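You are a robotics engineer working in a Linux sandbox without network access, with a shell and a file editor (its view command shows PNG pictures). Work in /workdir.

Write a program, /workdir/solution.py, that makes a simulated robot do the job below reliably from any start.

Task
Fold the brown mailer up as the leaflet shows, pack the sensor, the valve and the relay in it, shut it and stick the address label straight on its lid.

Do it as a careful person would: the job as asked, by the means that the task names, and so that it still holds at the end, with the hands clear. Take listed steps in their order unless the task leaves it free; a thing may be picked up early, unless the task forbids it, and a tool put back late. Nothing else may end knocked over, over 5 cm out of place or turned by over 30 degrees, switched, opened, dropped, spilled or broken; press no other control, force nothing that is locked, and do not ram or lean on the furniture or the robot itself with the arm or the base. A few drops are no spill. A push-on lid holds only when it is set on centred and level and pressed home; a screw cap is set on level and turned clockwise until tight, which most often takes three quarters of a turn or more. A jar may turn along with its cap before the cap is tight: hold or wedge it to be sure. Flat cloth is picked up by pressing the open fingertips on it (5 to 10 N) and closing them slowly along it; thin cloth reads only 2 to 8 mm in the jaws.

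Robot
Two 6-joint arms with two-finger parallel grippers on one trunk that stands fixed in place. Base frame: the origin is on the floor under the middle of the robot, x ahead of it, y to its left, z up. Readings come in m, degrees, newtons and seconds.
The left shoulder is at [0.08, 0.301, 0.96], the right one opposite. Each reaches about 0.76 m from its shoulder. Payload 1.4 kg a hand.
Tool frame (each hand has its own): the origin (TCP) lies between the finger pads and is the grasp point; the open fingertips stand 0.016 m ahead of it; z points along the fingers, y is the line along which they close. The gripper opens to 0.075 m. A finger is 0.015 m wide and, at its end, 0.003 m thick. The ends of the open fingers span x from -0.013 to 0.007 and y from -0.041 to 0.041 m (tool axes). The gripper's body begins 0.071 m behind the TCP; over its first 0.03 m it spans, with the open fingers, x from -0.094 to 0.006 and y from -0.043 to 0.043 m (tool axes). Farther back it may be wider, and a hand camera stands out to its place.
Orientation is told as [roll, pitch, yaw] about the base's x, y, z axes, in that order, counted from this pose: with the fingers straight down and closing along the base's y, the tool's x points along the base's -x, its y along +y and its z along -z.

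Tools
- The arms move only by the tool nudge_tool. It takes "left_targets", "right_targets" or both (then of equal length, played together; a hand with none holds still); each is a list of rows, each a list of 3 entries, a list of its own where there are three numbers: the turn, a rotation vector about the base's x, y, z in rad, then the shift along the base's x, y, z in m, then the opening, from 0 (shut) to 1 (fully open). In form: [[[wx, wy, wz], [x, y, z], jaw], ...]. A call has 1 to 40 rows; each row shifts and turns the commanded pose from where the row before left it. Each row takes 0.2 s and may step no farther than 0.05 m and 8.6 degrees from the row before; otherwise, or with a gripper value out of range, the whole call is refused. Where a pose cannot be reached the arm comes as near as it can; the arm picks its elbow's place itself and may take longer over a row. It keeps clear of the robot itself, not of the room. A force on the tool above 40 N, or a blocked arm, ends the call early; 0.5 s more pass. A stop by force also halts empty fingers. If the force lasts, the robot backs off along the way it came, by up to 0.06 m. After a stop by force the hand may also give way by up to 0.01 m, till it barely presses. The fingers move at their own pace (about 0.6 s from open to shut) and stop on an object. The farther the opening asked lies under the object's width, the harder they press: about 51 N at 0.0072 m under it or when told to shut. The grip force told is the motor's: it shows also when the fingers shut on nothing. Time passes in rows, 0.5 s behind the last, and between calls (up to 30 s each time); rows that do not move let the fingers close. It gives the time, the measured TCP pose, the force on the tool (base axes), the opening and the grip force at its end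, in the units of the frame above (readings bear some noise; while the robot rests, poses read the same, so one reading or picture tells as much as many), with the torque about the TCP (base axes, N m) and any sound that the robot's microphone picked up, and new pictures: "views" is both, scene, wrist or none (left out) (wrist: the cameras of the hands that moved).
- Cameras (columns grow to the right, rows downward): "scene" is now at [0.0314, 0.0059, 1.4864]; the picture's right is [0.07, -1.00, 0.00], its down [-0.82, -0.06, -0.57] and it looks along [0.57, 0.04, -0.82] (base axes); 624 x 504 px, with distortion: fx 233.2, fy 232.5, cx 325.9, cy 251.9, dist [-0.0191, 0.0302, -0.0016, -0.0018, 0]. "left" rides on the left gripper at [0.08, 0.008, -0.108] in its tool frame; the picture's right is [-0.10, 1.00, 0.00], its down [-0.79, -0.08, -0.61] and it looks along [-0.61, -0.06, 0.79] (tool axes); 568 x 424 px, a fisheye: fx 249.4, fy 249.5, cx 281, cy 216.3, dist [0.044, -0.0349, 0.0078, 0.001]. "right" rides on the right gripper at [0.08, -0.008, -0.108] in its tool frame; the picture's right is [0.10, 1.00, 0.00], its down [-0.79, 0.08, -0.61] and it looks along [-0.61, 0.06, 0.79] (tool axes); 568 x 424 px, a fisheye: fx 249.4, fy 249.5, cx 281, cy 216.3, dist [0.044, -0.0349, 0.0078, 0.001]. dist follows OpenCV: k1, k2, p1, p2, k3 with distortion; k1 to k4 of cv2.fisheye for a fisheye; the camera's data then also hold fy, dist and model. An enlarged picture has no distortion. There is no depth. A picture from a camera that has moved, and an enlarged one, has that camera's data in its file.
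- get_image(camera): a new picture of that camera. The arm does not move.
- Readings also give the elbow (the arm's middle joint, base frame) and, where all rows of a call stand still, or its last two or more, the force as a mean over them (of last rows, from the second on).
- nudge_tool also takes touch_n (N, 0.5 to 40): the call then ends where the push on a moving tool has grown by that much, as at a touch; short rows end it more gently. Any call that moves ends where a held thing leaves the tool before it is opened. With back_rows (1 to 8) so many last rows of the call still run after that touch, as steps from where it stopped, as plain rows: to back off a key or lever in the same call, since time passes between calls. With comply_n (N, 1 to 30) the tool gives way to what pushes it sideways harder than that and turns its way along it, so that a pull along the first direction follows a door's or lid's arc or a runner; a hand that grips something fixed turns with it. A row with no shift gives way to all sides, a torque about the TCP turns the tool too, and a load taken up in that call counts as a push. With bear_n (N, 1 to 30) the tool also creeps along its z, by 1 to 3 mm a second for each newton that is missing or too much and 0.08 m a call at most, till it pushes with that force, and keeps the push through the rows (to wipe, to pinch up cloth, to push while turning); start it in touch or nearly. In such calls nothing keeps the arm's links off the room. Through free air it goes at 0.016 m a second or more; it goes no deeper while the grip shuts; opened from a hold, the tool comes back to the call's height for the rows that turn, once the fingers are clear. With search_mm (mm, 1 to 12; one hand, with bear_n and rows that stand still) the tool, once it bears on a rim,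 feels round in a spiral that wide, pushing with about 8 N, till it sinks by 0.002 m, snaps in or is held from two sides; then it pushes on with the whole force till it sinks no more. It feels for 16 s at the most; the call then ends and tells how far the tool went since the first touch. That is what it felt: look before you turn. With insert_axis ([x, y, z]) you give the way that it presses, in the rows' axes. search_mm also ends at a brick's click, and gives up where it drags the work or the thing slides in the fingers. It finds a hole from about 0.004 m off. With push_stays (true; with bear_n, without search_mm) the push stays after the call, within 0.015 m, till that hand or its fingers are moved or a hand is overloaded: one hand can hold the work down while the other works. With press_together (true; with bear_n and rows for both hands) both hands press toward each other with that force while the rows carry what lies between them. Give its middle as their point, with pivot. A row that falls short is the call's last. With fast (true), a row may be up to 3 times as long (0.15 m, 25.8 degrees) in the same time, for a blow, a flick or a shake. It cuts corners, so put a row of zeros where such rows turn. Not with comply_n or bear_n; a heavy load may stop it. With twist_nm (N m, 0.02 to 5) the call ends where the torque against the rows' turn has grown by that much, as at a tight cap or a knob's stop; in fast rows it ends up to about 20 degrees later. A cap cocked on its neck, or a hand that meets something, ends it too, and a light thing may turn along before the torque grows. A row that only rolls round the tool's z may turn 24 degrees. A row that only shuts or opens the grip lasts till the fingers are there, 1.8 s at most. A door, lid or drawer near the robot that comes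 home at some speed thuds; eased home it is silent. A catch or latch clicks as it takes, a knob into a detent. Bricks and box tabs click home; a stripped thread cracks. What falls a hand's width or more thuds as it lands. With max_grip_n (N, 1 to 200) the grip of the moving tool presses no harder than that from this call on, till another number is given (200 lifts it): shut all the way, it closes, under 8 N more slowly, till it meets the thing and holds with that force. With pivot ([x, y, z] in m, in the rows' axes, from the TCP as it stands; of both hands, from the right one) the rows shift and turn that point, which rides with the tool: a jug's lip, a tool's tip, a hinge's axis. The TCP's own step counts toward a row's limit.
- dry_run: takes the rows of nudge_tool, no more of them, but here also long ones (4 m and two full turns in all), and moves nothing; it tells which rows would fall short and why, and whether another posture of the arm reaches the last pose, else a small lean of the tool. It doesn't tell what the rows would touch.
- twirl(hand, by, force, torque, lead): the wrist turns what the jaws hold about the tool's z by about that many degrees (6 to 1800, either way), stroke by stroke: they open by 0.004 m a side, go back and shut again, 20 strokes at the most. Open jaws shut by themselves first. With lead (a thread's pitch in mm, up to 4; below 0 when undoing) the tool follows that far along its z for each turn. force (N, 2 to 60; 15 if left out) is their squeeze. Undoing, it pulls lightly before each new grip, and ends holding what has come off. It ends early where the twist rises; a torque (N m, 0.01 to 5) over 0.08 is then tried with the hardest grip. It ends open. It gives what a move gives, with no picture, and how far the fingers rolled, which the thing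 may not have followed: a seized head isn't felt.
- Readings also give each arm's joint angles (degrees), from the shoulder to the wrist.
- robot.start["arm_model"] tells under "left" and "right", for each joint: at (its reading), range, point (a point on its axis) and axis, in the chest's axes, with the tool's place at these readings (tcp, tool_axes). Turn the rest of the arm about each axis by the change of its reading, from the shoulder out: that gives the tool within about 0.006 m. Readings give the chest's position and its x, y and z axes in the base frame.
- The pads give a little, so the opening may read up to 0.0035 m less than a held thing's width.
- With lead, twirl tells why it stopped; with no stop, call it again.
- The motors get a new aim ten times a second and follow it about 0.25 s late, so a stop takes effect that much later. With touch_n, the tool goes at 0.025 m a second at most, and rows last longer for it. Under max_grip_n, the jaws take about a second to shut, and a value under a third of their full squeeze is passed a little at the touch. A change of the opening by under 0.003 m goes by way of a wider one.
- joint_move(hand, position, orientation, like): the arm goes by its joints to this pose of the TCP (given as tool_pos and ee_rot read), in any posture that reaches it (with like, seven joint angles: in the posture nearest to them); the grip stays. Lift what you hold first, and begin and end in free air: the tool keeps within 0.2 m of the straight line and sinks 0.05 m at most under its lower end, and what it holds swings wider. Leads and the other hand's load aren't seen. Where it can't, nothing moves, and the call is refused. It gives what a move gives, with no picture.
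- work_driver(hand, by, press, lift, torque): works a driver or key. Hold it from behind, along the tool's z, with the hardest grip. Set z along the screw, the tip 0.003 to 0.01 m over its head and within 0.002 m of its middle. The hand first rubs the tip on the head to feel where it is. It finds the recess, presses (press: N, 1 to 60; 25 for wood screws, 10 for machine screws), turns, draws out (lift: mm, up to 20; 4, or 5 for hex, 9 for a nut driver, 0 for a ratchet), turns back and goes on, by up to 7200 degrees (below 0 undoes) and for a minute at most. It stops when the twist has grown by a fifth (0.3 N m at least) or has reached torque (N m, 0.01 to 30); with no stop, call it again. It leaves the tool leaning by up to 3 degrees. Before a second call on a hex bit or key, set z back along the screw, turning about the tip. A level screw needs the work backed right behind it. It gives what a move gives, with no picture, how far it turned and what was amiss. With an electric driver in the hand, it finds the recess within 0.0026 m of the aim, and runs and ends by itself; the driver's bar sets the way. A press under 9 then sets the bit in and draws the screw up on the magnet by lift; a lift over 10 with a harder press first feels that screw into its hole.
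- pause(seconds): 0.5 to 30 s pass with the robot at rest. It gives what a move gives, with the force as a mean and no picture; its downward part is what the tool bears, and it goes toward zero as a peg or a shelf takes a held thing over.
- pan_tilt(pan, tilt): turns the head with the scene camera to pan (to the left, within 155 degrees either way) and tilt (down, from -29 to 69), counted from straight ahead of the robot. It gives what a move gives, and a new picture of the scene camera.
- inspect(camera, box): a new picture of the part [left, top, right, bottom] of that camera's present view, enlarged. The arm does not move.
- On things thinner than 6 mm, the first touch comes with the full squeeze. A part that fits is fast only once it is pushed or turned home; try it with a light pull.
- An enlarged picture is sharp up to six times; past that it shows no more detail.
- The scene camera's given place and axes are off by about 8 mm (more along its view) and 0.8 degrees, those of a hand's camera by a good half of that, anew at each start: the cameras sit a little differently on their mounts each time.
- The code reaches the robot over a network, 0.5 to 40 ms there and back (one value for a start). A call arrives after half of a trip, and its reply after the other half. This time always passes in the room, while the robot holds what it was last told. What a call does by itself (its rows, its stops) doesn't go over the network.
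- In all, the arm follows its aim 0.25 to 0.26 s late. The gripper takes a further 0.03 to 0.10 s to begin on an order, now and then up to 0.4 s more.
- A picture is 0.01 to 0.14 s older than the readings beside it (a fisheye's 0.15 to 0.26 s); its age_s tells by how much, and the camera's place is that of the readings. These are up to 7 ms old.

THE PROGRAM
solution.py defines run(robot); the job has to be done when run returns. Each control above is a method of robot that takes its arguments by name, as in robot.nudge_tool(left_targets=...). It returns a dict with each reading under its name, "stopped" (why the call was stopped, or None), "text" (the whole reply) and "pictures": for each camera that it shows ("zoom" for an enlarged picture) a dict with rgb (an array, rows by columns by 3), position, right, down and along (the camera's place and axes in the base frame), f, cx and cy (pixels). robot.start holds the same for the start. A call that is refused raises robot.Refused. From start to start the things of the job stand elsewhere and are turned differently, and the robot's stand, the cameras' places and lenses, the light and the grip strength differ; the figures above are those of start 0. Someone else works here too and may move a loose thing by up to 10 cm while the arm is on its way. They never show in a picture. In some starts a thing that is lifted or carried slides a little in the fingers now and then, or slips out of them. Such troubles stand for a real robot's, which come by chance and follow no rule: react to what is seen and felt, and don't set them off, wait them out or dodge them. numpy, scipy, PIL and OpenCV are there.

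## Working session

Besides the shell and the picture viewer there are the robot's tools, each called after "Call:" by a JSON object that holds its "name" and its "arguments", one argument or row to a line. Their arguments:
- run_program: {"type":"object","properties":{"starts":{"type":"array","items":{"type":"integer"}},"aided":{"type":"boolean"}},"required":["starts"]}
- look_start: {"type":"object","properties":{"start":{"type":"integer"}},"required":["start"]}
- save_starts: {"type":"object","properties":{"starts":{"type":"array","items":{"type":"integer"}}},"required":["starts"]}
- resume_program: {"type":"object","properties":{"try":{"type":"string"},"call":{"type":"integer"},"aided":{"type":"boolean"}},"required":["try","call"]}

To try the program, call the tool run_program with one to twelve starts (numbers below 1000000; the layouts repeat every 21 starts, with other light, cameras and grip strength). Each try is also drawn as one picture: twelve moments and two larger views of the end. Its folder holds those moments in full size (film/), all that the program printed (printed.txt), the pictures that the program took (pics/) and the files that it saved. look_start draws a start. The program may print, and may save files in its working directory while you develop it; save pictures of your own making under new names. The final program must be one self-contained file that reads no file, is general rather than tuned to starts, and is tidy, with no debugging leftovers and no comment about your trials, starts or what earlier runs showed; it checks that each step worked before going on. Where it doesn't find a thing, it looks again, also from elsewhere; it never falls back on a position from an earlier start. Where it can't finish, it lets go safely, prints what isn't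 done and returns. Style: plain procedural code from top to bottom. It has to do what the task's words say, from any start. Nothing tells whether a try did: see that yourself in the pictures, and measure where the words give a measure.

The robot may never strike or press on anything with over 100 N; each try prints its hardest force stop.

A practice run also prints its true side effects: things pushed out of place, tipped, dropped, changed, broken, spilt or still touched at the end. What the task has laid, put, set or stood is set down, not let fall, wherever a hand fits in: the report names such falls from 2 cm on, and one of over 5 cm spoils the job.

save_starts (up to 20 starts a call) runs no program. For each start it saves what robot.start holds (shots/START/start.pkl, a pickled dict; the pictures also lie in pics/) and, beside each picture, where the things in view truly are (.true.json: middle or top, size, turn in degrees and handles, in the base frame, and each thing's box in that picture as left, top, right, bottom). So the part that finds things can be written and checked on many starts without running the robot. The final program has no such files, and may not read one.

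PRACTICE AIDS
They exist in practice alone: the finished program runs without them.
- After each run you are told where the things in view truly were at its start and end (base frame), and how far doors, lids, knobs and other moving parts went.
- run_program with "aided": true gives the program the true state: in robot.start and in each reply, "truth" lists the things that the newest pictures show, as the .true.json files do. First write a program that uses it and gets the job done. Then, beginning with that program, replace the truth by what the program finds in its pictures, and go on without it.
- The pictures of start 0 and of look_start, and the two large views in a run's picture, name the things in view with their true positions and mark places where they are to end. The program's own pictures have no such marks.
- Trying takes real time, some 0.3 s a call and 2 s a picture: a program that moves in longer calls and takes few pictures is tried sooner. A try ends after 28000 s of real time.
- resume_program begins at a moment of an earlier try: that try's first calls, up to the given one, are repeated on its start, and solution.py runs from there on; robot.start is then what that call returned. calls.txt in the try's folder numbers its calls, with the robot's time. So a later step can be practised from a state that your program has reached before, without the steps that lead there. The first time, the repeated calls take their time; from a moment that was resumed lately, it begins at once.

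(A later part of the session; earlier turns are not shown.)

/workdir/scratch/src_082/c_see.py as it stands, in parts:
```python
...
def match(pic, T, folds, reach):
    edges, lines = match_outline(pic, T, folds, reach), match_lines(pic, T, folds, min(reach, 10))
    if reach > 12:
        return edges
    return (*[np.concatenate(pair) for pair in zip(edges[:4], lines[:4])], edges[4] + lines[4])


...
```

Call:
{"name": "run_program", "arguments": {
  "starts": [309,297,294,298],
  "aided": true
}}

```text
start 309: the program ran to its end; ended at 1014 s after 536 calls; force stops 0; side effects: none; picture: runs/083_start309/film.png
truly, at the start (base frame, m): brown mailer middle [0.411, -0.156, 0.741], turned -68.0 degrees; sensor middle [0.393, 0.136, 0.748], turned 171.0 degrees; brown mailer inside top [0.414, -0.154, 0.743], turned -68.0 degrees; valve middle [0.575, 0.208, 0.749], turned 137.0 degrees; relay middle [0.764, 0.19, 0.75], turned 121.0 degrees; address label middle [0.589, -0.462, 0.815], turned -63.0 degrees; brown mailer front wall middle [0.326, -0.189, 0.741], turned to 0.0 degrees (shut 90.0, open 0.0); brown mailer right front ear middle [0.369, -0.297, 0.741], turned to -0.0 degrees (shut 90.0, open 0.0); brown mailer left front ear middle [0.284, -0.081, 0.741], turned to -0.0 degrees (shut 90.0, open 0.0); brown mailer right outer wall middle [0.457, -0.273, 0.741], turned to -0.0 degrees (shut 90.0, open 0.0); brown mailer left outer wall middle [0.364, -0.038, 0.741], turned to -0.0 degrees (shut 90.0, open 0.0); brown mailer back wall middle [0.496, -0.122, 0.741], turned to -0.0 degrees (shut 90.0, open 0.0); brown mailer right wall top middle [0.47, -0.306, 0.741], turned to 0.0 degrees (shut 90.0, open 0.0); brown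 mailer left wall top middle [0.351, -0.005, 0.741], turned to 0.0 degrees (shut 90.0, open 0.0); brown mailer right back ear middle [0.537, -0.231, 0.741], turned to 0.0 degrees (shut 90.0, open 0.0); brown mailer left back ear middle [0.452, -0.014, 0.741], turned to 0.0 degrees (shut 90.0, open 0.0)
truly, at the end (base frame, m): brown mailer middle [0.41, -0.023, 0.741], turned -94.0 degrees; address label middle [0.411, -0.047, 0.806], turned -93.0 degrees; brown mailer right wall top middle [0.405, -0.113, 0.807], turned to 88.0 degrees (shut 90.0, open 0.0); brown mailer right outer wall middle [0.404, -0.116, 0.774], turned to 89.6 degrees (shut 90.0, open 0.0); brown mailer right inner wall middle [0.405, -0.109, 0.775], turned to 91.4 degrees (shut 90.0, open 0.0); brown mailer right lid wing middle [0.409, -0.104, 0.78], turned to 91.2 degrees (shut 90.0, open 0.0); brown mailer left wall top middle [0.416, 0.067, 0.807], turned to 86.8 degrees (shut 90.0, open 0.0); label feeder middle [0.623, -0.444, 0.777], turned -63.0 degrees; brown mailer left outer wall middle [0.416, 0.07, 0.774], turned to 89.6 degrees (shut 90.0, open 0.0); brown mailer left inner wall middle [0.416, 0.063, 0.775], turned to 92.5 degrees (shut 90.0, open 0.0); brown mailer left lid wing middle [0.419, 0.059, 0.78], turned to 89.2 degrees (shut 90.0, open 0.0); brown mailer front wall middle [0.352, -0.019, 0.774], turned to 91.1 degrees (shut 90.0, open 0.0); brown mailer lid middle [0.414, -0.023, 0.804], turned to 93.7 degrees (shut 90.0, open 0.0); brown mailer tuck flap middle [0.356, -0.019, 0.773], turned to 85.7 degrees (shut 90.0, open 0.0)
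truly, parts that move: brown mailer front wall turns from 90 (shut) to 0 (open) degrees: 0 at the start, 0 to 161.7 on the way, 91.1 at the end; brown mailer right front ear turns from 90 (shut) to 0 (open) degrees: -0 at the start, -78.8 to 172 on the way, 89.5 at the end; brown mailer left front ear turns from 90 (shut) to 0 (open) degrees: -0 at the start, -78.8 to 172 on the way, 89.5 at the end; brown mailer right outer wall turns from 90 (shut) to 0 (open) degrees: -0 at the start, -0 to 90.4 on the way, 89.6 at the end; brown mailer left outer wall turns from 90 (shut) to 0 (open) degrees: -0 at the start, -0 to 90.4 on the way, 89.6 at the end; brown mailer back wall turns from 90 (shut) to 0 (open) degrees: -0 at the start, -0.2 to 91.2 on the way, 88.6 at the end; brown mailer right wall top turns from 90 (shut) to 0 (open) degrees: 0 at the start, 0 to 90.2 on the way, 88 at the end; brown mailer left wall top turns from 90 (shut) to 0 (open) degrees: 0 at the start, 0 to 98.4 on the way, 86.8 at the end
536 The label lies 7 mm and 0.4 degrees off its place.

start 297: the program ran to its end; ended at 1039 s after 552 calls; force stops 0; side effects: none; picture: runs/083_start297/film.png
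truly, at the start (base frame, m): brown mailer middle [0.54, -0.035, 0.742], turned 41.0 degrees; sensor middle [0.515, 0.316, 0.748], turned 94.0 degrees; brown mailer inside top [0.537, -0.032, 0.743], turned 41.0 degrees; valve middle [0.604, 0.206, 0.749], turned 36.0 degrees; relay middle [0.438, 0.277, 0.75], turned 106.0 degrees; address label middle [0.356, -0.446, 0.815], turned -78.0 degrees; brown mailer tuck flap middle [0.366, 0.168, 0.742], turned to 0.0 degrees (shut 90.0, open 0.0); brown mailer lid middle [0.422, 0.103, 0.742], turned to 0.0 degrees (shut 90.0, open 0.0); brown mailer left inner wall middle [0.39, -0.163, 0.742], turned to 0.0 degrees (shut 90.0, open 0.0); brown mailer left wall top middle [0.417, -0.14, 0.741], turned to 0.0 degrees (shut 90.0, open 0.0); brown mailer left back ear middle [0.393, -0.042, 0.742], turned to -0.0 degrees (shut 90.0, open 0.0); brown mailer right lid wing middle [0.502, 0.172, 0.742], turned to -0.0 degrees (shut 90.0, open 0.0); brown mailer left lid wing middle [0.341, 0.034, 0.742], turned to 0.1 degrees (shut 90.0, open 0.0); brown mailer left outer wall middle [0.444, -0.117, 0.742], turned to -0.0 degrees (shut 90.0, open 0.0); brown mailer back wall middle [0.48, 0.034, 0.742], turned to -0.0 degrees (shut 90.0, open 0.0); brown mailer left front ear middle [0.51, -0.179, 0.742], turned to -0.0 degrees (shut 90.0, open 0.0)
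truly, at the end (base frame, m): brown mailer middle [0.405, -0.028, 0.741], turned -96.0 degrees; address label middle [0.4, -0.049, 0.806], turned -95.0 degrees; label feeder middle [0.393, -0.438, 0.777], turned -78.0 degrees; brown mailer right wall top middle [0.396, -0.118, 0.807], turned to 88.1 degrees (shut 90.0, open 0.0); brown mailer right outer wall middle [0.395, -0.121, 0.774], turned to 89.6 degrees (shut 90.0, open 0.0); brown mailer right inner wall middle [0.396, -0.114, 0.775], turned to 91.3 degrees (shut 90.0, open 0.0); brown mailer right lid wing middle [0.399, -0.109, 0.78], turned to 90.9 degrees (shut 90.0, open 0.0); brown mailer left wall top middle [0.415, 0.062, 0.807], turned to 88.8 degrees (shut 90.0, open 0.0); brown mailer left outer wall middle [0.415, 0.065, 0.774], turned to 89.6 degrees (shut 90.0, open 0.0); brown mailer left inner wall middle [0.415, 0.058, 0.775], turned to 90.6 degrees (shut 90.0, open 0.0); brown mailer left lid wing middle [0.417, 0.054, 0.78], turned to 89.3 degrees (shut 90.0, open 0.0); brown mailer lid middle [0.408, -0.028, 0.804], turned to 93.0 degrees (shut 90.0, open 0.0); brown mailer front wall middle [0.347, -0.022, 0.774], turned to 90.4 degrees (shut 90.0, open 0.0); brown mailer tuck flap middle [0.35, -0.022, 0.773], turned to 86.5 degrees (shut 90.0, open 0.0)
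truly, parts that move: brown mailer tuck flap turns from 90 (shut) to 0 (open) degrees: 0 at the start, 0 to 117.2 on the way, 86.5 at the end; brown mailer lid turns from 90 (shut) to 0 (open) degrees: 0 at the start, -19.4 to 93 on the way, 93 at the end; brown mailer left inner wall turns from 90 (shut) to 0 (open) degrees: 0 at the start, 0 to 114 on the way, 90.6 at the end; brown mailer left wall top turns from 90 (shut) to 0 (open) degrees: 0 at the start, 0 to 98.9 on the way, 88.8 at the end; brown mailer left back ear turns from 90 (shut) to 0 (open) degrees: -0 at the start, -0 to 172 on the way, 89.5 at the end; brown mailer right lid wing turns from 90 (shut) to 0 (open) degrees: -0 at the start, -0 to 172 on the way, 90.9 at the end; brown mailer left lid wing turns from 90 (shut) to 0 (open) degrees: 0.1 at the start, 0.1 to 172 on the way, 89.3 at the end; brown mailer left outer wall turns from 90 (shut) to 0 (open) degrees: -0 at the start, -0 to 90.4 on the way, 89.6 at the end
552 The label lies 4 mm and 1.0 degrees off its place.

start 294: the program ran to its end; ended at 915 s after 480 calls; force stops 0; side effects: none; picture: runs/083_start294/film.png
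truly, at the start (base frame, m): brown mailer middle [0.409, 0.076, 0.741], turned -54.0 degrees; sensor middle [0.376, 0.499, 0.748], turned 24.0 degrees; brown mailer inside top [0.413, 0.078, 0.743], turned -54.0 degrees; valve middle [0.571, 0.357, 0.749], turned 37.0 degrees; relay middle [0.295, 0.419, 0.75], turned 100.0 degrees; address label middle [0.511, -0.193, 0.815], turned -111.0 degrees; brown mailer left inner wall middle [0.293, 0.235, 0.741], turned to 0.0 degrees (shut 90.0, open 0.0); brown mailer left wall top middle [0.314, 0.207, 0.741], turned to 0.0 degrees (shut 90.0, open 0.0); brown mailer left back ear middle [0.413, 0.223, 0.741], turned to 0.0 degrees (shut 90.0, open 0.0); brown mailer left outer wall middle [0.335, 0.178, 0.741], turned to -0.0 degrees (shut 90.0, open 0.0); brown mailer left lid wing middle [0.493, 0.269, 0.741], turned to 0.0 degrees (shut 90.0, open 0.0); brown mailer left front ear middle [0.268, 0.116, 0.741], turned to -0.0 degrees (shut 90.0, open 0.0); brown mailer back wall middle [0.483, 0.13, 0.741], turned to -0.0 degrees (shut 90.0, open 0.0); brown mailer lid middle [0.556, 0.183, 0.741], turned to -0.0 degrees (shut 90.0, open 0.0); label feeder middle [0.546, -0.206, 0.777], turned -111.0 degrees; brown mailer tuck flap middle [0.625, 0.234, 0.741], turned to -0.0 degrees (shut 90.0, open 0.0)
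truly, at the end (base frame, m): brown mailer middle [0.41, 0.002, 0.741], turned -91.0 degrees; address label middle [0.413, -0.024, 0.806], turned -90.0 degrees; brown mailer left wall top middle [0.411, 0.092, 0.807], turned to 86.1 degrees (shut 90.0, open 0.0); brown mailer left outer wall middle [0.411, 0.096, 0.774], turned to 89.6 degrees (shut 90.0, open 0.0); brown mailer left inner wall middle [0.411, 0.088, 0.775], turned to 93.2 degrees (shut 90.0, open 0.0); brown mailer left lid wing middle [0.416, 0.084, 0.78], turned to 89.2 degrees (shut 90.0, open 0.0); brown mailer right wall top middle [0.409, -0.088, 0.807], turned to 87.0 degrees (shut 90.0, open 0.0); brown mailer left back ear middle [0.445, 0.092, 0.774], turned to 89.5 degrees (shut 90.0, open 0.0); brown mailer right outer wall middle [0.409, -0.091, 0.774], turned to 89.6 degrees (shut 90.0, open 0.0); label feeder middle [0.546, -0.206, 0.777], turned -111.0 degrees; brown mailer right inner wall middle [0.409, -0.084, 0.775], turned to 92.3 degrees (shut 90.0, open 0.0); brown mailer right lid wing middle [0.414, -0.08, 0.78], turned to 90.4 degrees (shut 90.0, open 0.0); brown mailer right back ear middle [0.443, -0.088, 0.774], turned to 89.5 degrees (shut 90.0, open 0.0); brown mailer front wall middle [0.352, 0.003, 0.774], turned to 91.1 degrees (shut 90.0, open 0.0); brown mailer tuck flap middle [0.356, 0.003, 0.773], turned to 84.8 degrees (shut 90.0, open 0.0); brown mailer lid middle [0.414, 0.002, 0.804], turned to 94.5 degrees (shut 90.0, open 0.0)
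truly, parts that move: brown mailer left inner wall turns from 90 (shut) to 0 (open) degrees: 0 at the start, 0 to 113.6 on the way, 93.2 at the end; brown mailer left wall top turns from 90 (shut) to 0 (open) degrees: 0 at the start, 0 to 90.5 on the way, 86.1 at the end; brown mailer left back ear turns from 90 (shut) to 0 (open) degrees: 0 at the start, 0 to 172 on the way, 89.5 at the end; brown mailer left outer wall turns from 90 (shut) to 0 (open) degrees: -0 at the start, -0 to 90.4 on the way, 89.6 at the end; brown mailer left lid wing turns from 90 (shut) to 0 (open) degrees: 0 at the start, 0 to 172 on the way, 89.2 at the end; brown mailer left front ear turns from 90 (shut) to 0 (open) degrees: -0 at the start, -78.8 to 172 on the way, 89.5 at the end; brown mailer back wall turns from 90 (shut) to 0 (open) degrees: -0 at the start, -0.1 to 91.2 on the way, 87.8 at the end; brown mailer lid turns from 90 (shut) to 0 (open) degrees: -0 at the start, -26.3 to 94.5 on the way, 94.5 at the end
480 The label lies 8 mm and 1.2 degrees off its place.

start 298: the program ran to its end; ended at 1021 s after 560 calls; force stops 0; side effects: none; picture: runs/083_start298/film.png
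truly, at the start (base frame, m): brown mailer middle [0.434, -0.101, 0.741], turned -83.0 degrees; sensor middle [0.366, 0.317, 0.748], turned -36.0 degrees; brown mailer inside top [0.437, -0.1, 0.743], turned -83.0 degrees; valve middle [0.311, 0.195, 0.749], turned -79.0 degrees; relay middle [0.608, 0.121, 0.75], turned 1.0 degrees; address label middle [0.576, -0.438, 0.815], turned -63.0 degrees; brown mailer front wall middle [0.343, -0.112, 0.741], turned to 0.0 degrees (shut 90.0, open 0.0); brown mailer right front ear middle [0.359, -0.227, 0.741], turned to -0.0 degrees (shut 90.0, open 0.0); brown mailer left inner wall middle [0.409, 0.095, 0.741], turned to 0.0 degrees (shut 90.0, open 0.0); brown mailer left front ear middle [0.329, 0.003, 0.741], turned to -0.0 degrees (shut 90.0, open 0.0); brown mailer left wall top middle [0.413, 0.06, 0.741], turned to 0.0 degrees (shut 90.0, open 0.0); brown mailer left outer wall middle [0.418, 0.024, 0.741], turned to -0.0 degrees (shut 90.0, open 0.0); brown mailer right outer wall middle [0.449, -0.226, 0.741], turned to -0.0 degrees (shut 90.0, open 0.0); brown mailer right wall top middle [0.454, -0.261, 0.741], turned to 0.0 degrees (shut 90.0, open 0.0); brown mailer right inner wall middle [0.458, -0.296, 0.741], turned to 0.0 degrees (shut 90.0, open 0.0); brown mailer back wall middle [0.524, -0.089, 0.741], turned to -0.0 degrees (shut 90.0, open 0.0)
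truly, at the end (base frame, m): brown mailer middle [0.367, -0.035, 0.741], turned -95.0 degrees; address label middle [0.366, -0.06, 0.807], turned -94.0 degrees; brown mailer right wall top middle [0.359, -0.124, 0.806], turned to 94.1 degrees (shut 90.0, open 0.0); brown mailer right outer wall middle [0.359, -0.128, 0.774], turned to 89.6 degrees (shut 90.0, open 0.0); brown mailer right inner wall middle [0.359, -0.121, 0.774], turned to 85.2 degrees (shut 90.0, open 0.0); brown mailer right lid wing middle [0.362, -0.116, 0.781], turned to 90.8 degrees (shut 90.0, open 0.0); brown mailer left wall top middle [0.376, 0.055, 0.806], turned to 93.0 degrees (shut 90.0, open 0.0); brown mailer left outer wall middle [0.376, 0.059, 0.774], turned to 89.6 degrees (shut 90.0, open 0.0); brown mailer left inner wall middle [0.375, 0.051, 0.774], turned to 86.4 degrees (shut 90.0, open 0.0); brown mailer left lid wing middle [0.377, 0.047, 0.781], turned to 90.5 degrees (shut 90.0, open 0.0); label feeder middle [0.61, -0.42, 0.777], turned -63.0 degrees; brown mailer lid middle [0.37, -0.035, 0.805], turned to 92.2 degrees (shut 90.0, open 0.0); brown mailer tuck flap middle [0.312, -0.029, 0.775], turned to 87.3 degrees (shut 90.0, open 0.0); brown mailer front wall middle [0.309, -0.029, 0.774], turned to 90.8 degrees (shut 90.0, open 0.0); brown mailer back wall middle [0.427, -0.04, 0.774], turned to 89.0 degrees (shut 90.0, open 0.0)
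truly, parts that move: brown mailer front wall turns from 90 (shut) to 0 (open) degrees: 0 at the start, 0 to 161.1 on the way, 90.8 at the end; brown mailer right front ear turns from 90 (shut) to 0 (open) degrees: -0 at the start, -76.9 to 172 on the way, 89.5 at the end; brown mailer left inner wall turns from 90 (shut) to 0 (open) degrees: 0 at the start, -0.8 to 104.1 on the way, 86.4 at the end; brown mailer left front ear turns from 90 (shut) to 0 (open) degrees: -0 at the start, -76.9 to 172 on the way, 89.5 at the end; brown mailer left wall top turns from 90 (shut) to 0 (open) degrees: 0 at the start, -0.7 to 98.6 on the way, 93 at the end; brown mailer left outer wall turns from 90 (shut) to 0 (open) degrees: -0 at the start, -0 to 90.4 on the way, 89.6 at the end; brown mailer right outer wall turns from 90 (shut) to 0 (open) degrees: -0 at the start, -0 to 90.4 on the way, 89.6 at the end; brown mailer right wall top turns from 90 (shut) to 0 (open) degrees: 0 at the start, 0 to 94.7 on the way, 94.1 at the end
560 The label lies 8 mm and 1.4 degrees off its place.
```

```bash
cd /workdir; for s in 309 297 294 298; do echo == $s; grep -B1 -A12 "over rim" runs/083_start$s/dbg.txt | sed 's/| .*box/| box/' | cut -c1-170; done; grep -n "sensor" runs/083_start309/dbg.txt | tail -12 | cut -c1-120; python3 - <<'E'
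import glob,cv2,numpy as np,re
I=[]
for s in (309,297,294,298):
    d=f'/workdir/runs/083_start{s}/'
    for l in open(d+'dbg.txt'):
        m=re.match(r'\[(\d+)\] (over rim|on rim|over label|pressed|lifted) +(\||$)',l)
        if m and m[2]!='lifted':
            i=cv2.resize(cv2.imread(d+'o%03d.jpg'%int(m[1])),(400,320)); cv2.putText(i,f'{s} {m[2]}',(5,20),0,.6,(0,0,255),2); I.append(i)
cv2.imwrite('/workdir/scratch/m.png',np.vstack([np.hstack(I[i:i+4]) for i in range(0,len(I),4)]))
E
```

```text
== 309
[510]  l at [-92.2 -29.1  76.1] miss [-2.2 -4.1 -2.9] rot [-1.7  1.  -0.1] F [-1.3  1.4  0.4] gap 75.0 grip 0
[511] over rim | box[-2.  2.  1.] y0 t0
[512]  l at [-122.3  -70.7   13.9] miss [-32.3 -45.7 -55.1] rot [-10.3  10.1   1.3] F [-0.4 -0.   0.6] gap 0.0 grip 42
[513] on rim | box[5. 2. 1.] y0 t0
[518]  l at [-124.5  -72.7   12.2] miss [-34.5 -47.7 -56.8] rot [-10.6  10.9   1.4] F [0.6 0.3 1.5] gap 0.0 grip 41
[518]  r at [21.   2.7 83.2] miss [-3.3  2.2  2.2] rot [0.4 0.4 0.2] F [ 1.9 -1.3 -0.9] gap 20.1 grip 0
[519] over label | box[5. 2. 1.] y0 t0
[523]  l at [-124.7  -75.5   10.5] miss [-34.7 -50.5 -58.5] rot [-11.1  11.1   1.2] F [-0.1 -0.8  1. ] gap 0.0 grip 42
[523]  r at [ 26.5 -37.2  74. ] miss [ 1.8  0.3 -3. ] rot [-0.2 -0.4 -0.1] F [ 0.9 -0.7 -2.8] gap 50.1 grip 0
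[524] pressed | box[4. 2. 1.] y-1 t0
[525]  l at [-87.1 -16.1 141.1] miss [2.9 8.9 2.1] rot [ 1.8 -0.3 -0.2] F [ 0.2 -1.  -1. ] gap 0.0 grip 42
[525]  r at [ 19.8 -29.6 150.8] miss [-4.8  7.8  3.8] rot [ 1.4  1.1 -0.2] F [ 0.5  0.9 -0.3] gap 50.1 grip 0
[526] lifted | box[4. 2. 1.] y-1 t0
[530] lid 91.0 | box[4. 2. 1.] y-1 t0
== 297
[527]  l at [-92.2 -34.4  72.8] miss [-2.2 -9.4 -6.2] rot [-2.4  0.8 -0.4] F [0.6 0.8 0.8] gap 75.0 grip 0
[528] over rim | box[ 1. -1.  1.] y0 t0
[529]  l at [-123.2  -74.3   11.2] miss [-33.2 -49.3 -57.8] rot [-10.6  10.1   1.5] F [-0.1  0.4  0.1] gap 0.0 grip 37
[530] on rim | box[ 8. -1.  1.] y-2 t0
[534]  l at [-125.2  -76.8    9.4] miss [-35.2 -51.8 -59.6] rot [-10.9  10.7   1.4] F [ 0.7 -0.2  0.5] gap 0.0 grip 38
[534]  r at [20.9 -4.4 81.8] miss [-0.8  0.9  0.8] rot [0.1 0.  0. ] F [ 2.6 -0.9 -0.4] gap 19.4 grip 0
[535] over label | box[ 8. -1.  1.] y-2 t0
[539]  l at [-126.   -79.2    7.7] miss [-36.  -54.2 -61.3] rot [-11.3  10.9   1.3] F [-0.   0.2  0.6] gap 0.0 grip 37
[539]  r at [ 24.5 -42.9  72.6] miss [ 1.9  0.4 -4.4] rot [-0.4 -0.6 -0.2] F [ 0.5 -0.1 -1.7] gap 50.4 grip 0
[540] pressed | box[ 0. -2.  1.] y-4 t0
[541]  l at [-88.  -22.6 140.9] miss [2.  2.4 1.9] rot [ 1.  -0.5 -0.5] F [ 0.4 -0.5 -0.4] gap 0.0 grip 37
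[541]  r at [ 18.9 -38.2 148.3] miss [-3.7  5.1  1.3] rot [ 1.   0.8 -0.1] F [-0.4  0.8 -0.9] gap 50.4 grip 0
[542] lifted | box[5. 0. 1.] y-3 t0
[546] lid 91.0 | box[5. 0. 1.] y-3 t0
== 294
[454]  l at [-94.5 -34.   75.1] miss [-4.5 -9.  -3.9] rot [-1.8  1.2 -0.2] F [-0.2  0.7  1.6] gap 75.0 grip 0
[455] over rim | box[11. -1.  1.] y-2 t0
[456]  l at [-125.8  -73.7   17.2] miss [-35.8 -48.7 -51.8] rot [-9.9 11.   1.8] F [0.5 0.9 0.9] gap 0.2 grip 35
[457] on rim | box[18. -1.  1.] y-1 t0
[462]  l at [-128.4  -75.3   15.3] miss [-38.4 -50.3 -53.7] rot [-10.   11.8   1.8] F [-0.5  0.2  0.6] gap 0.2 grip 34
[462]  r at [26.3  0.3 81.1] miss [0.5 0.  0.1] rot [-0.2 -0.2  0. ] F [ 0.8  0.1 -1.4] gap 20.1 grip 0
[463] over label | box[18. -1.  1.] y-1 t0
[467]  l at [-128.9  -78.2   13.5] miss [-38.9 -53.2 -55.5] rot [-10.5  12.    1.6] F [ 0.1 -0.1  1.3] gap 0.2 grip 34
[467]  r at [ 27.6 -40.2  71.5] miss [ 1.  -2.5 -5.5] rot [-0.4 -0.4  0.1] F [ 0.1 -0.2 -1.1] gap 49.7 grip 0
[468] pressed | box[11. -1.  1.] y-3 t0
[469]  l at [-88.3 -20.9 142. ] miss [1.7 4.1 3. ] rot [ 1.7 -0.1 -0.3] F [-0.2  0.2 -1. ] gap 0.2 grip 35
[469]  r at [ 21.2 -32.  148.1] miss [-5.4  5.7  1.1] rot [1.2 1.2 0.1] F [ 0.   0.2 -1.7] gap 49.7 grip 0
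[470] lifted | box[13. -1.  1.] y-3 t0
[474] lid 88.0 | box[13. -1.  1.] y-3 t0
== 298
[535]  l at [-93.6 -33.8  71.7] miss [-3.6 -8.8 -7.3] rot [-1.8  2.   0.1] F [-1.3  0.1  0.7] gap 75.0 grip 0
[536] over rim | box[-0. -3.  1.] y-1 t0
[537]  l at [-92.3 -37.8  57.4] miss [ -2.3 -12.8 -11.6] rot [-2.7  1.5  0.1] F [-3.8  0.9 21.1] gap 11.1 grip 53
[538] on rim | box[  4. -10.   5.] y-5 t2
[542]  l at [-93.1 -37.7  57.6] miss [ -3.1 -12.7 -11.4] rot [-2.7  1.6  0.3] F [-2.1  1.1 20. ] gap 10.5 grip 53
[542]  r at [25.2 -0.5 80.6] miss [-0.4  0.5 -0.4] rot [-0.  -0.1 -0.2] F [ 0.4  0.7 -1.4] gap 20.4 grip 0
[543] over label | box[  4. -10.   7.] y-5 t3
[547]  l at [-90.2 -37.3  58.4] miss [ -0.2 -12.3 -10.6] rot [-2.7  1.3  0.5] F [-3.4  0.6 20. ] gap 10.5 grip 53
[547]  r at [ 29.  -38.8  75.1] miss [ 2.4  0.2 -1.9] rot [-0.2 -0.3 -0.2] F [ 0.6 -0.2 -1.4] gap 50.6 grip 0
[548] pressed | box[  4. -11.   2.] y-5 t0
[549]  l at [-89.6 -29.1 132. ] miss [ 0.4 -4.1 -7. ] rot [-1.1  1.   0.7] F [-0.3  0.9 -2.5] gap 9.3 grip 53
[549]  r at [ 23.  -30.8 151.4] miss [-3.5  8.1  4.4] rot [ 1.5  1.2 -0.2] F [ 0.7  0.2 -1.7] gap 50.6 grip 0
[550] lifted | box[12. -9. 78.] y-6 t8
[554] lid 82.0 | box[ 12. -18.   1.] y-6 t0
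18:[38] carry sensor left 10 -9 |  box[1. 3. 1.] y1 t0
19:[41] part sensor 0.62 347 108 348 |  box[1. 3. 1.] y1 t0
20:[41] part sensor 0.6 345 108 348 |  box[1. 3. 1.] y1 t0
28:[56] part sensor 0.65 524 317 0 |  box[1. 3. 1.] y1 t0
172:[347] part sensor 0.65 524 317 0 | Rwalltop=88 Rfrontear=90 Router=90 Rinner=91 Rbackear=90 Lwalltop=87 Lfrontear=90
173:[347] carry sensor left 35 0 | Rwalltop=88 Rfrontear=90 Router=90 Rinner=91 Rbackear=90 Lwalltop=87 Lfrontear=90 box
174:[350] part sensor 0.6 520 318 180 | Lbackear=90 Lwalltop=87 Louter=90 Linner=92 Lfrontear=90 back=84 Rwalltop=88 Rfr
175:[350] part sensor 0.59 521 318 180 | Lbackear=90 Lwalltop=87 Louter=90 Linner=92 Lfrontear=90 back=84 Rwalltop=88 Rf
180:[367] part sensor 0.6 424 -31 180 | Rwalltop=88 Rfrontear=90 Router=90 Rinner=91 Rbackear=90 Lwalltop=87 Lfrontear=9
181:[367] part sensor 0.6 424 -31 180 | Rwalltop=88 Rfrontear=90 Router=90 Rinner=91 Rbackear=90 Lwalltop=87 Lfrontear=9
182:[367] packed sensor True (array([3.6, 5.9]), -90) [('v', [-51.0, 6.0, 12.0], -93, 0), ('r', [51.0, 4.0, 13.0], -90, 
184:   done: packing the sensor
```

View /workdir/scratch/m.png

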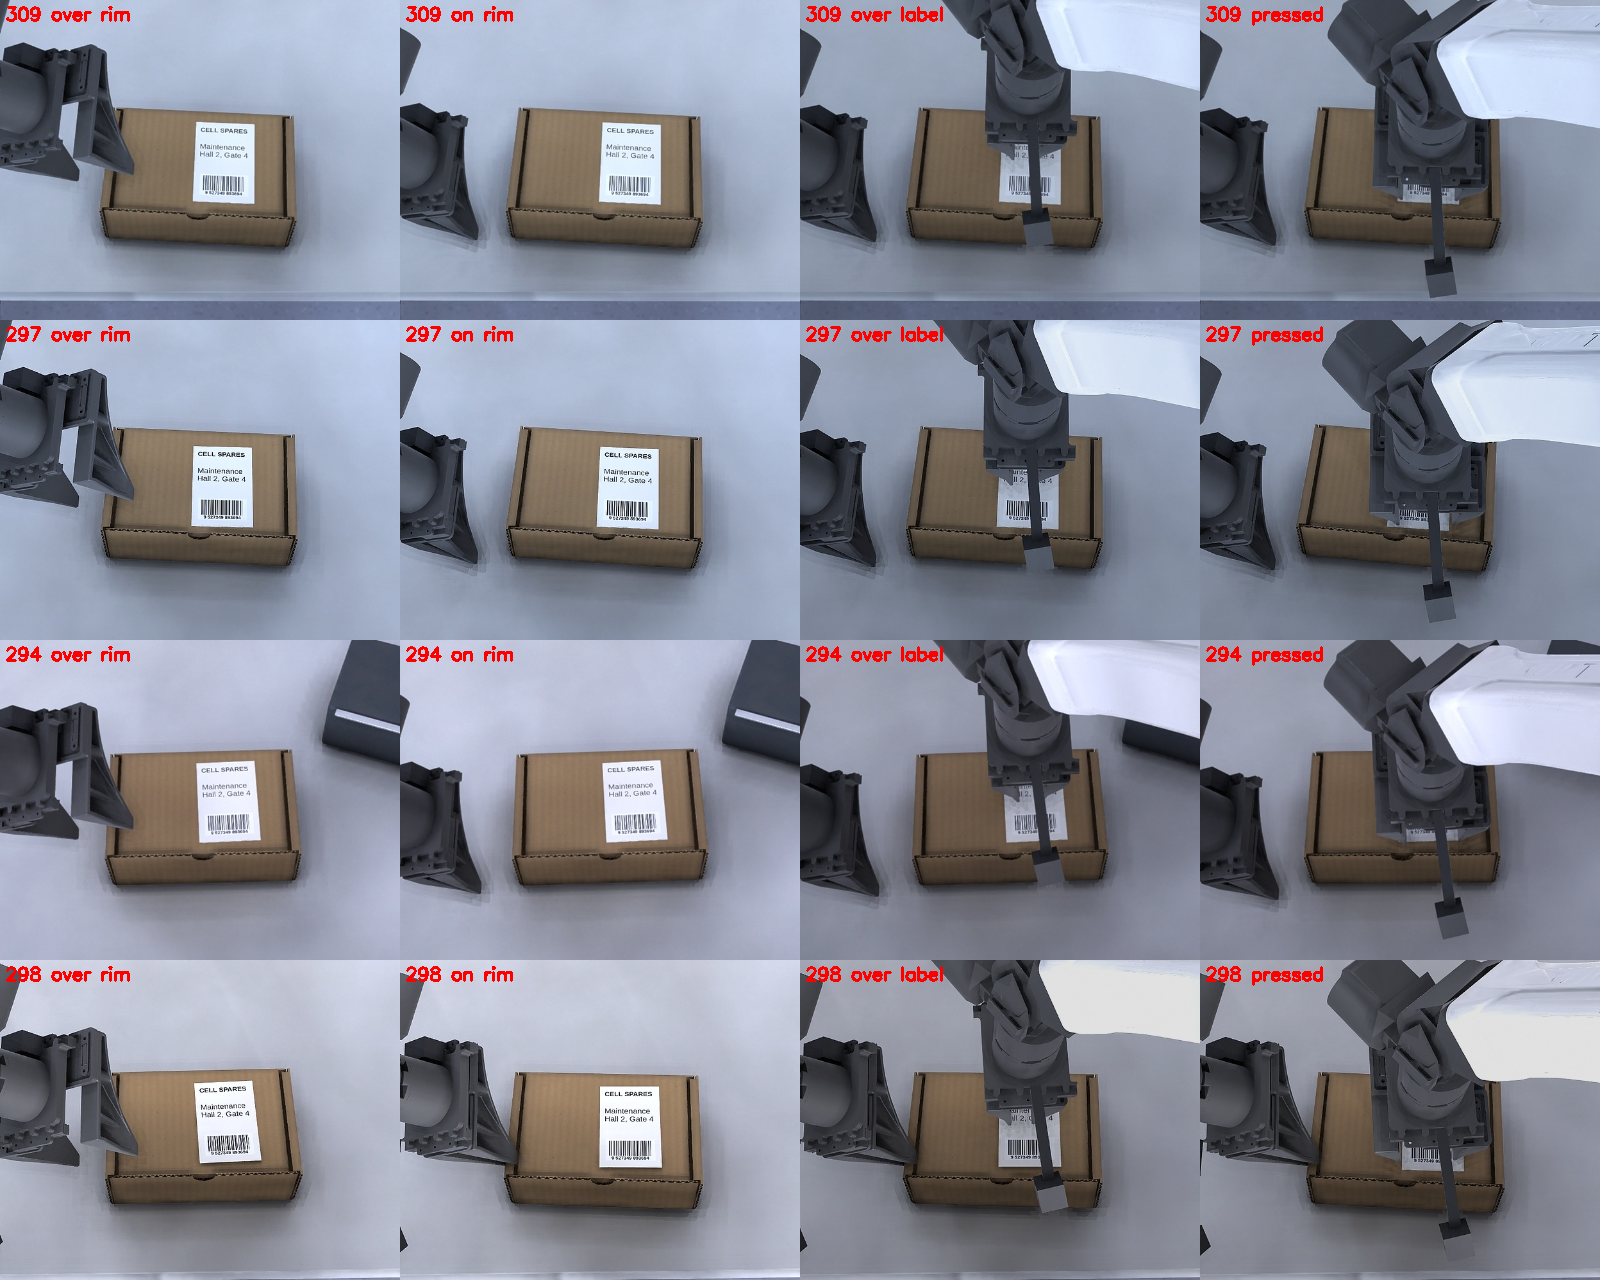

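```bash
cd /workdir && grep -n "def idle" -A6 src/*.py; grep -n "def backed" -A6 src/*.py; grep -n "travel(" src/f_fold.py src/h_lid.py | cut -c1-175; echo; for s in 309 297 294 298; do echo == $s; grep -o "^\[[0-9]*\].\{0,18\}\|box\[.*" runs/083_start$s/dbg.txt | paste -s | sed 's/\t\[/\n[/g' | grep "box\[" | awk '{n=split($0,a,"box\\["); split(a[n],b,"]"); m=split(b[1],c," "); if (c[m]+0>3) print}' ; done; grep " miss " runs/083_start297/dbg.txt | sed 's/rot \[[^]]*\]//' | cut -c1-130
```

```text
src/f_fold.py:55:def idle(w, up=0, **more):
src/f_fold.py-56-    """The same way without its force, and higher."""
src/f_fold.py-57-    return shifted(w, up * Z, np.zeros(3), **more)
src/f_fold.py-58-
src/f_fold.py-59-
src/f_fold.py-60-def pinned(h, hold, ways, step=8):
src/f_fold.py-61-    """Moves hand h, while the other one holds the card down and leans against its push."""
src/h_lid.py:19:def backed(w, by, **more):
src/h_lid.py-20-    """The same way, drawn back along the fingers."""
src/h_lid.py-21-    return shifted(w, -by * Z, np.zeros(3), frame=w['pose'], **more)
src/h_lid.py-22-
src/h_lid.py-23-
src/h_lid.py-24-def steer(h, hold, ways, step=8):
src/h_lid.py-25-    """Like pinned, but after each way the command is corrected by what the hand has missed it by."""
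src/f_fold.py:8:    travel(**{h: [parked(h)] for h in SIDE})
src/f_fold.py:69:    travel(**{h: [idle(w, height, jaw=w['jaw']), idle(w, 25)], g: [idle(hold, height, jaw=jaw), idle(hold, 45 if jaw else 30)]})
src/f_fold.py:137:    travel(left=[idle(grasp, 70, jaw=40)], right=[idle(hold, 90, jaw=0), idle(hold, 20)])
src/f_fold.py:265:    travel(**{h: [idle(on_back_ear(h, fold('back'), 12), 80, jaw=36)], g: [hold(150), hold(40)]})
src/f_fold.py:292:    travel(**{g: [parked(g)]})
src/f_fold.py:311:    travel(**{h: [idle(before(-100), 90, jaw=0), before(-100)]})
src/f_fold.py:315:    travel(**{h: [parked(h)]})
src/f_fold.py:322:    travel(**{h: [shifted(beside, [-20 * SIDE[h], 0, 90], jaw=0), beside]})
src/f_fold.py:361:    travel(**{h: [above, shifted(top, 12 * Z)]})
src/h_lid.py:42:    travel(**{h: [shifted(w, [-90 * SIDE[h], -5, 45], jaw=56), shifted(w, [-42 * SIDE[h], 3, 20])] for h, w in first.items()})
src/h_lid.py:73:    travel(**{h: [shifted(first, [-55 * s, -8, 12], jaw=first['jaw']), shifted(first, -10 * s * X)],
src/h_lid.py:97:    travel(right=[shifted(backed(hold, 70), -30 * Y, jaw=0), idle(hold, 10)])
src/h_lid.py:112:    travel(left=[shifted(first, [-80, -10, 45], jaw=60), shifted(first, [-30, -6, 42])])
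src/h_lid.py:134:    travel(left=[shifted(behind(start), [-55, -8, 12], jaw=0)])
src/h_lid.py:171:    travel(left=[shifted(first, [-80, 0, 45], jaw=first['jaw']), shifted(first, [-10, 4, 30])])
src/h_lid.py:206:    travel(left=[shifted(on_edge(start, 0, 14), [-30, 0, 60], jaw=0), on_edge(start, 0, 14)])
src/h_lid.py:230:    travel(**{h: [over[h], idle(near[h], 30)] for h in SIDE})
src/h_lid.py:243:    travel(left=[aim([-125, 0, 170], X - Z, Y, jaw=OPEN)])
src/h_lid.py:254:    travel(right=[parked('right') | {'jaw': None}])
src/h_lid.py:256:    travel(left=[parked('left')])

== 309
[101] tilted [ 0.7 -0.4	box[ -1. -11.  37.] y0 t37
== 297
[137] tilted [ 0.3 -0.9	box[  2. -13.  38.] y0 t38
== 294
[82] tilted [0.9 2.1 2	box[ 10. -12.  37.] y-1 t37
== 298
[123] tilted [3.3 4.4 5	box[ -0. -14.  36.] y-0 t36
[538] on rim | Lwalltop	box[  4. -10.   5.] y-5 t2
[543] over label | lid=	box[  4. -10.   7.] y-5 t3
[550] lifted | Lwalltop	box[12. -9. 78.] y-6 t8
[40] grip l at [206.4 143.9  12.2] miss [ 1.4  1.6 -1.3]  F [-1.5  1.4  2.1] gap 26.6 grip 55
[45] down l at [298.9 271.5  11.5] miss [-4.  -1.4 -2. ]  F [-0.1  0.3  2.5] gap 26.6 grip 55
[58] grip l at [124.2 300.5  13.5] miss [ 1.4 -1.9  0. ]  F [ 0.9 -0.   4.8] gap 27.3 grip 55
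[63] down l at [185.7 370.7  14.3] miss [-1.1 -1.9  0.8]  F [-0.2 -0.4  4.2] gap 27.3 grip 55
[242] raised r at [89.4 57.1 49.2] miss [-0.6 -1.8 -0.6]  F [ 0.2 -2.2 11.9] gap 1.7 grip 56
[250] raised r at [88.6 40.3 46.3] miss [-1.4 -1.9 -0.5]  F [ 0.2 -1.5 10.5] gap 1.9 grip 56
[257] raised r at [88.6 33.9 41.7] miss [-1.4 -1.8 -2.1]  F [0.1 1.5 7.8] gap 2.0 grip 55
[270] squeezed l at [-82.  -28.9  76.6] miss [4.3 1.2 5.5]  F [-0.1  1.2  2.9] gap 8.6 grip 55
[272] pressed l at [-89.  -33.   59.2] miss [ 2.  -2.8 -0. ]  F [ 0.2 -3.  24.4] gap 9.8 grip 5
[298] squeezed r at [ 85.5 -32.5  72.5] miss [-0.8 -2.3  1.3]  F [ 1.7 -1.4  4.1] gap 8.8 grip 47
[300] pressed r at [ 92.6 -37.5  57. ] miss [ 1.5 -7.3 -2.2]  F [ 0.3 -4.3 27.5] gap 9.2 grip 8
[321] grip l at [-403.2  175.2   14. ] miss [0.3 0.5 0.5]  F [-0.  -1.1  4.4] gap 26.3 grip 55
[327] down l at [-50.1   8.1  23.4] miss [-2.1  0.1  3.1]  F [ 3.  -1.7  8. ] gap 26.3 grip 55
[342] grip l at [-405.8   21.6   12.4] miss [ 0.3 -0.4 -1.1]  F [ 0.4 -0.5  3.1] gap 27.1 grip 55
[349] down l at [51.   7.4 24.9] miss [3.  1.4 4.6]  F [-2.5 -2.3  0.9] gap 27.1 grip 55
[364] grip l at [-347.8   93.8   13.1] miss [ 1.3 -1.7 -0.4]  F [0.6 0.5 2.9] gap 40.9 grip 55
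[371] down l at [-2.5  5.4 17.8] miss [-2.5 -0.6  1.3]  F [0.4 0.7 5.8] gap 40.9 grip 55
[384] pinch l at [-114.3   64.9  135.8] miss [ 0.   2.5 -1. ]  F [-1.6  1.4  0.4] gap 2.2 grip 55
[384] pinch r at [112.5  64.2 140. ] miss [-1.8  1.8  3.2]  F [ 1.5  0.1 -0.1] gap 2.1 grip 55
[399] flat l at [-54.3  70.  135.6] miss [-3.5  1.9  7.4]  F [ 1.5 -5.2  2.3] gap 5.5 grip 55
[414] flat r at [ 54.8  68.  130.5] miss [ 4.  -0.7  2.3]  F [-0.6 -3.4  1. ] gap 6.5 grip 6
[429] pinch l at [-36.8  75.  208.6] miss [ 1.2 -3.8 -4.6]  F [ 0.4 -0.1  2.2] gap 2.1 grip 54
[430] turned -28 l at [-40.4  89.9 173.3] miss [-2.4  4.9  4.4]  F [-0.7 -3.6  3.4] gap 2.1 grip 55
[435] tipped l at [-61.  -23.1 115.9] miss [ -3.  -12.4 -17.6]  F [-2.2  0.1  2.4] gap 0.0 grip 41
[465]  l at [ 23.6 -41.6  63.8] miss [-1.4  1.4  3.3]  F [-2.4 -2.8  5. ] gap 48.6 grip 0
[467]  l at [ 15.5 -30.5  64.6] miss [ -9.5 -18.5 -18.1]  F [-0.2 -1.5  5.1] gap 65.9 grip 0
[469] pressed l at [ 22.4 -21.6  63.2] miss [-2.6 -7.9 -5.3]  F [-0.8 -1.3 10.6] gap 65.7 grip 0
[480] squeeze l at [-22.3  53.3  41.5] miss [-0.3 -9.7 -8.5]  F [-0.4 11.2 -1.3] gap 0.1 grip 38
[480] squeeze r at [-34.8 -57.4  52.1] miss [3.2 5.6 0.1]  F [ 2.1 -9.6  1.1] gap 0.1 grip 41
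[502]  r at [431.7 -59.7  85. ] miss [1.2 2.5 6.7]  F [ 1.7 -0.4  0.5] gap 0.4 grip 55
[511]  r at [ 19.8 -15.5 137.9] miss [-0.   0.6 -1.5]  F [ 1.6 -1.  -0.3] gap 0.4 grip 55
[515]  r at [ 19.2 -20.2 139.7] miss [-1.3 -1.7  0.3]  F [ 1.3 -0.9  1. ] gap 0.4 grip 55
[517]  r at [ 20.8 -36.4  81.1] miss [ 0.3 -0.4  1.1]  F [0.2 1.9 1.2] gap 0.4 grip 55
[527]  l at [-92.2 -34.4  72.8] miss [-2.2 -9.4 -6.2]  F [0.6 0.8 0.8] gap 75.0 grip 0
[529]  l at [-123.2  -74.3   11.2] miss [-33.2 -49.3 -57.8]  F [-0.1  0.4  0.1] gap 0.0 grip 37
[534]  l at [-125.2  -76.8    9.4] miss [-35.2 -51.8 -59.6]  F [ 0.7 -0.2  0.5] gap 0.0 grip 38
[534]  r at [20.9 -4.4 81.8] miss [-0.8  0.9  0.8]  F [ 2.6 -0.9 -0.4] gap 19.4 grip 0
[539]  l at [-126.   -79.2    7.7] miss [-36.  -54.2 -61.3]  F [-0.   0.2  0.6] gap 0.0 grip 37
[539]  r at [ 24.5 -42.9  72.6] miss [ 1.9  0.4 -4.4]  F [ 0.5 -0.1 -1.7] gap 50.4 grip 0
[541]  l at [-88.  -22.6 140.9] miss [2.  2.4 1.9]  F [ 0.4 -0.5 -0.4] gap 0.0 grip 37
[541]  r at [ 18.9 -38.2 148.3] miss [-3.7  5.1  1.3]  F [-0.4  0.8 -0.9] gap 50.4 grip 0
```

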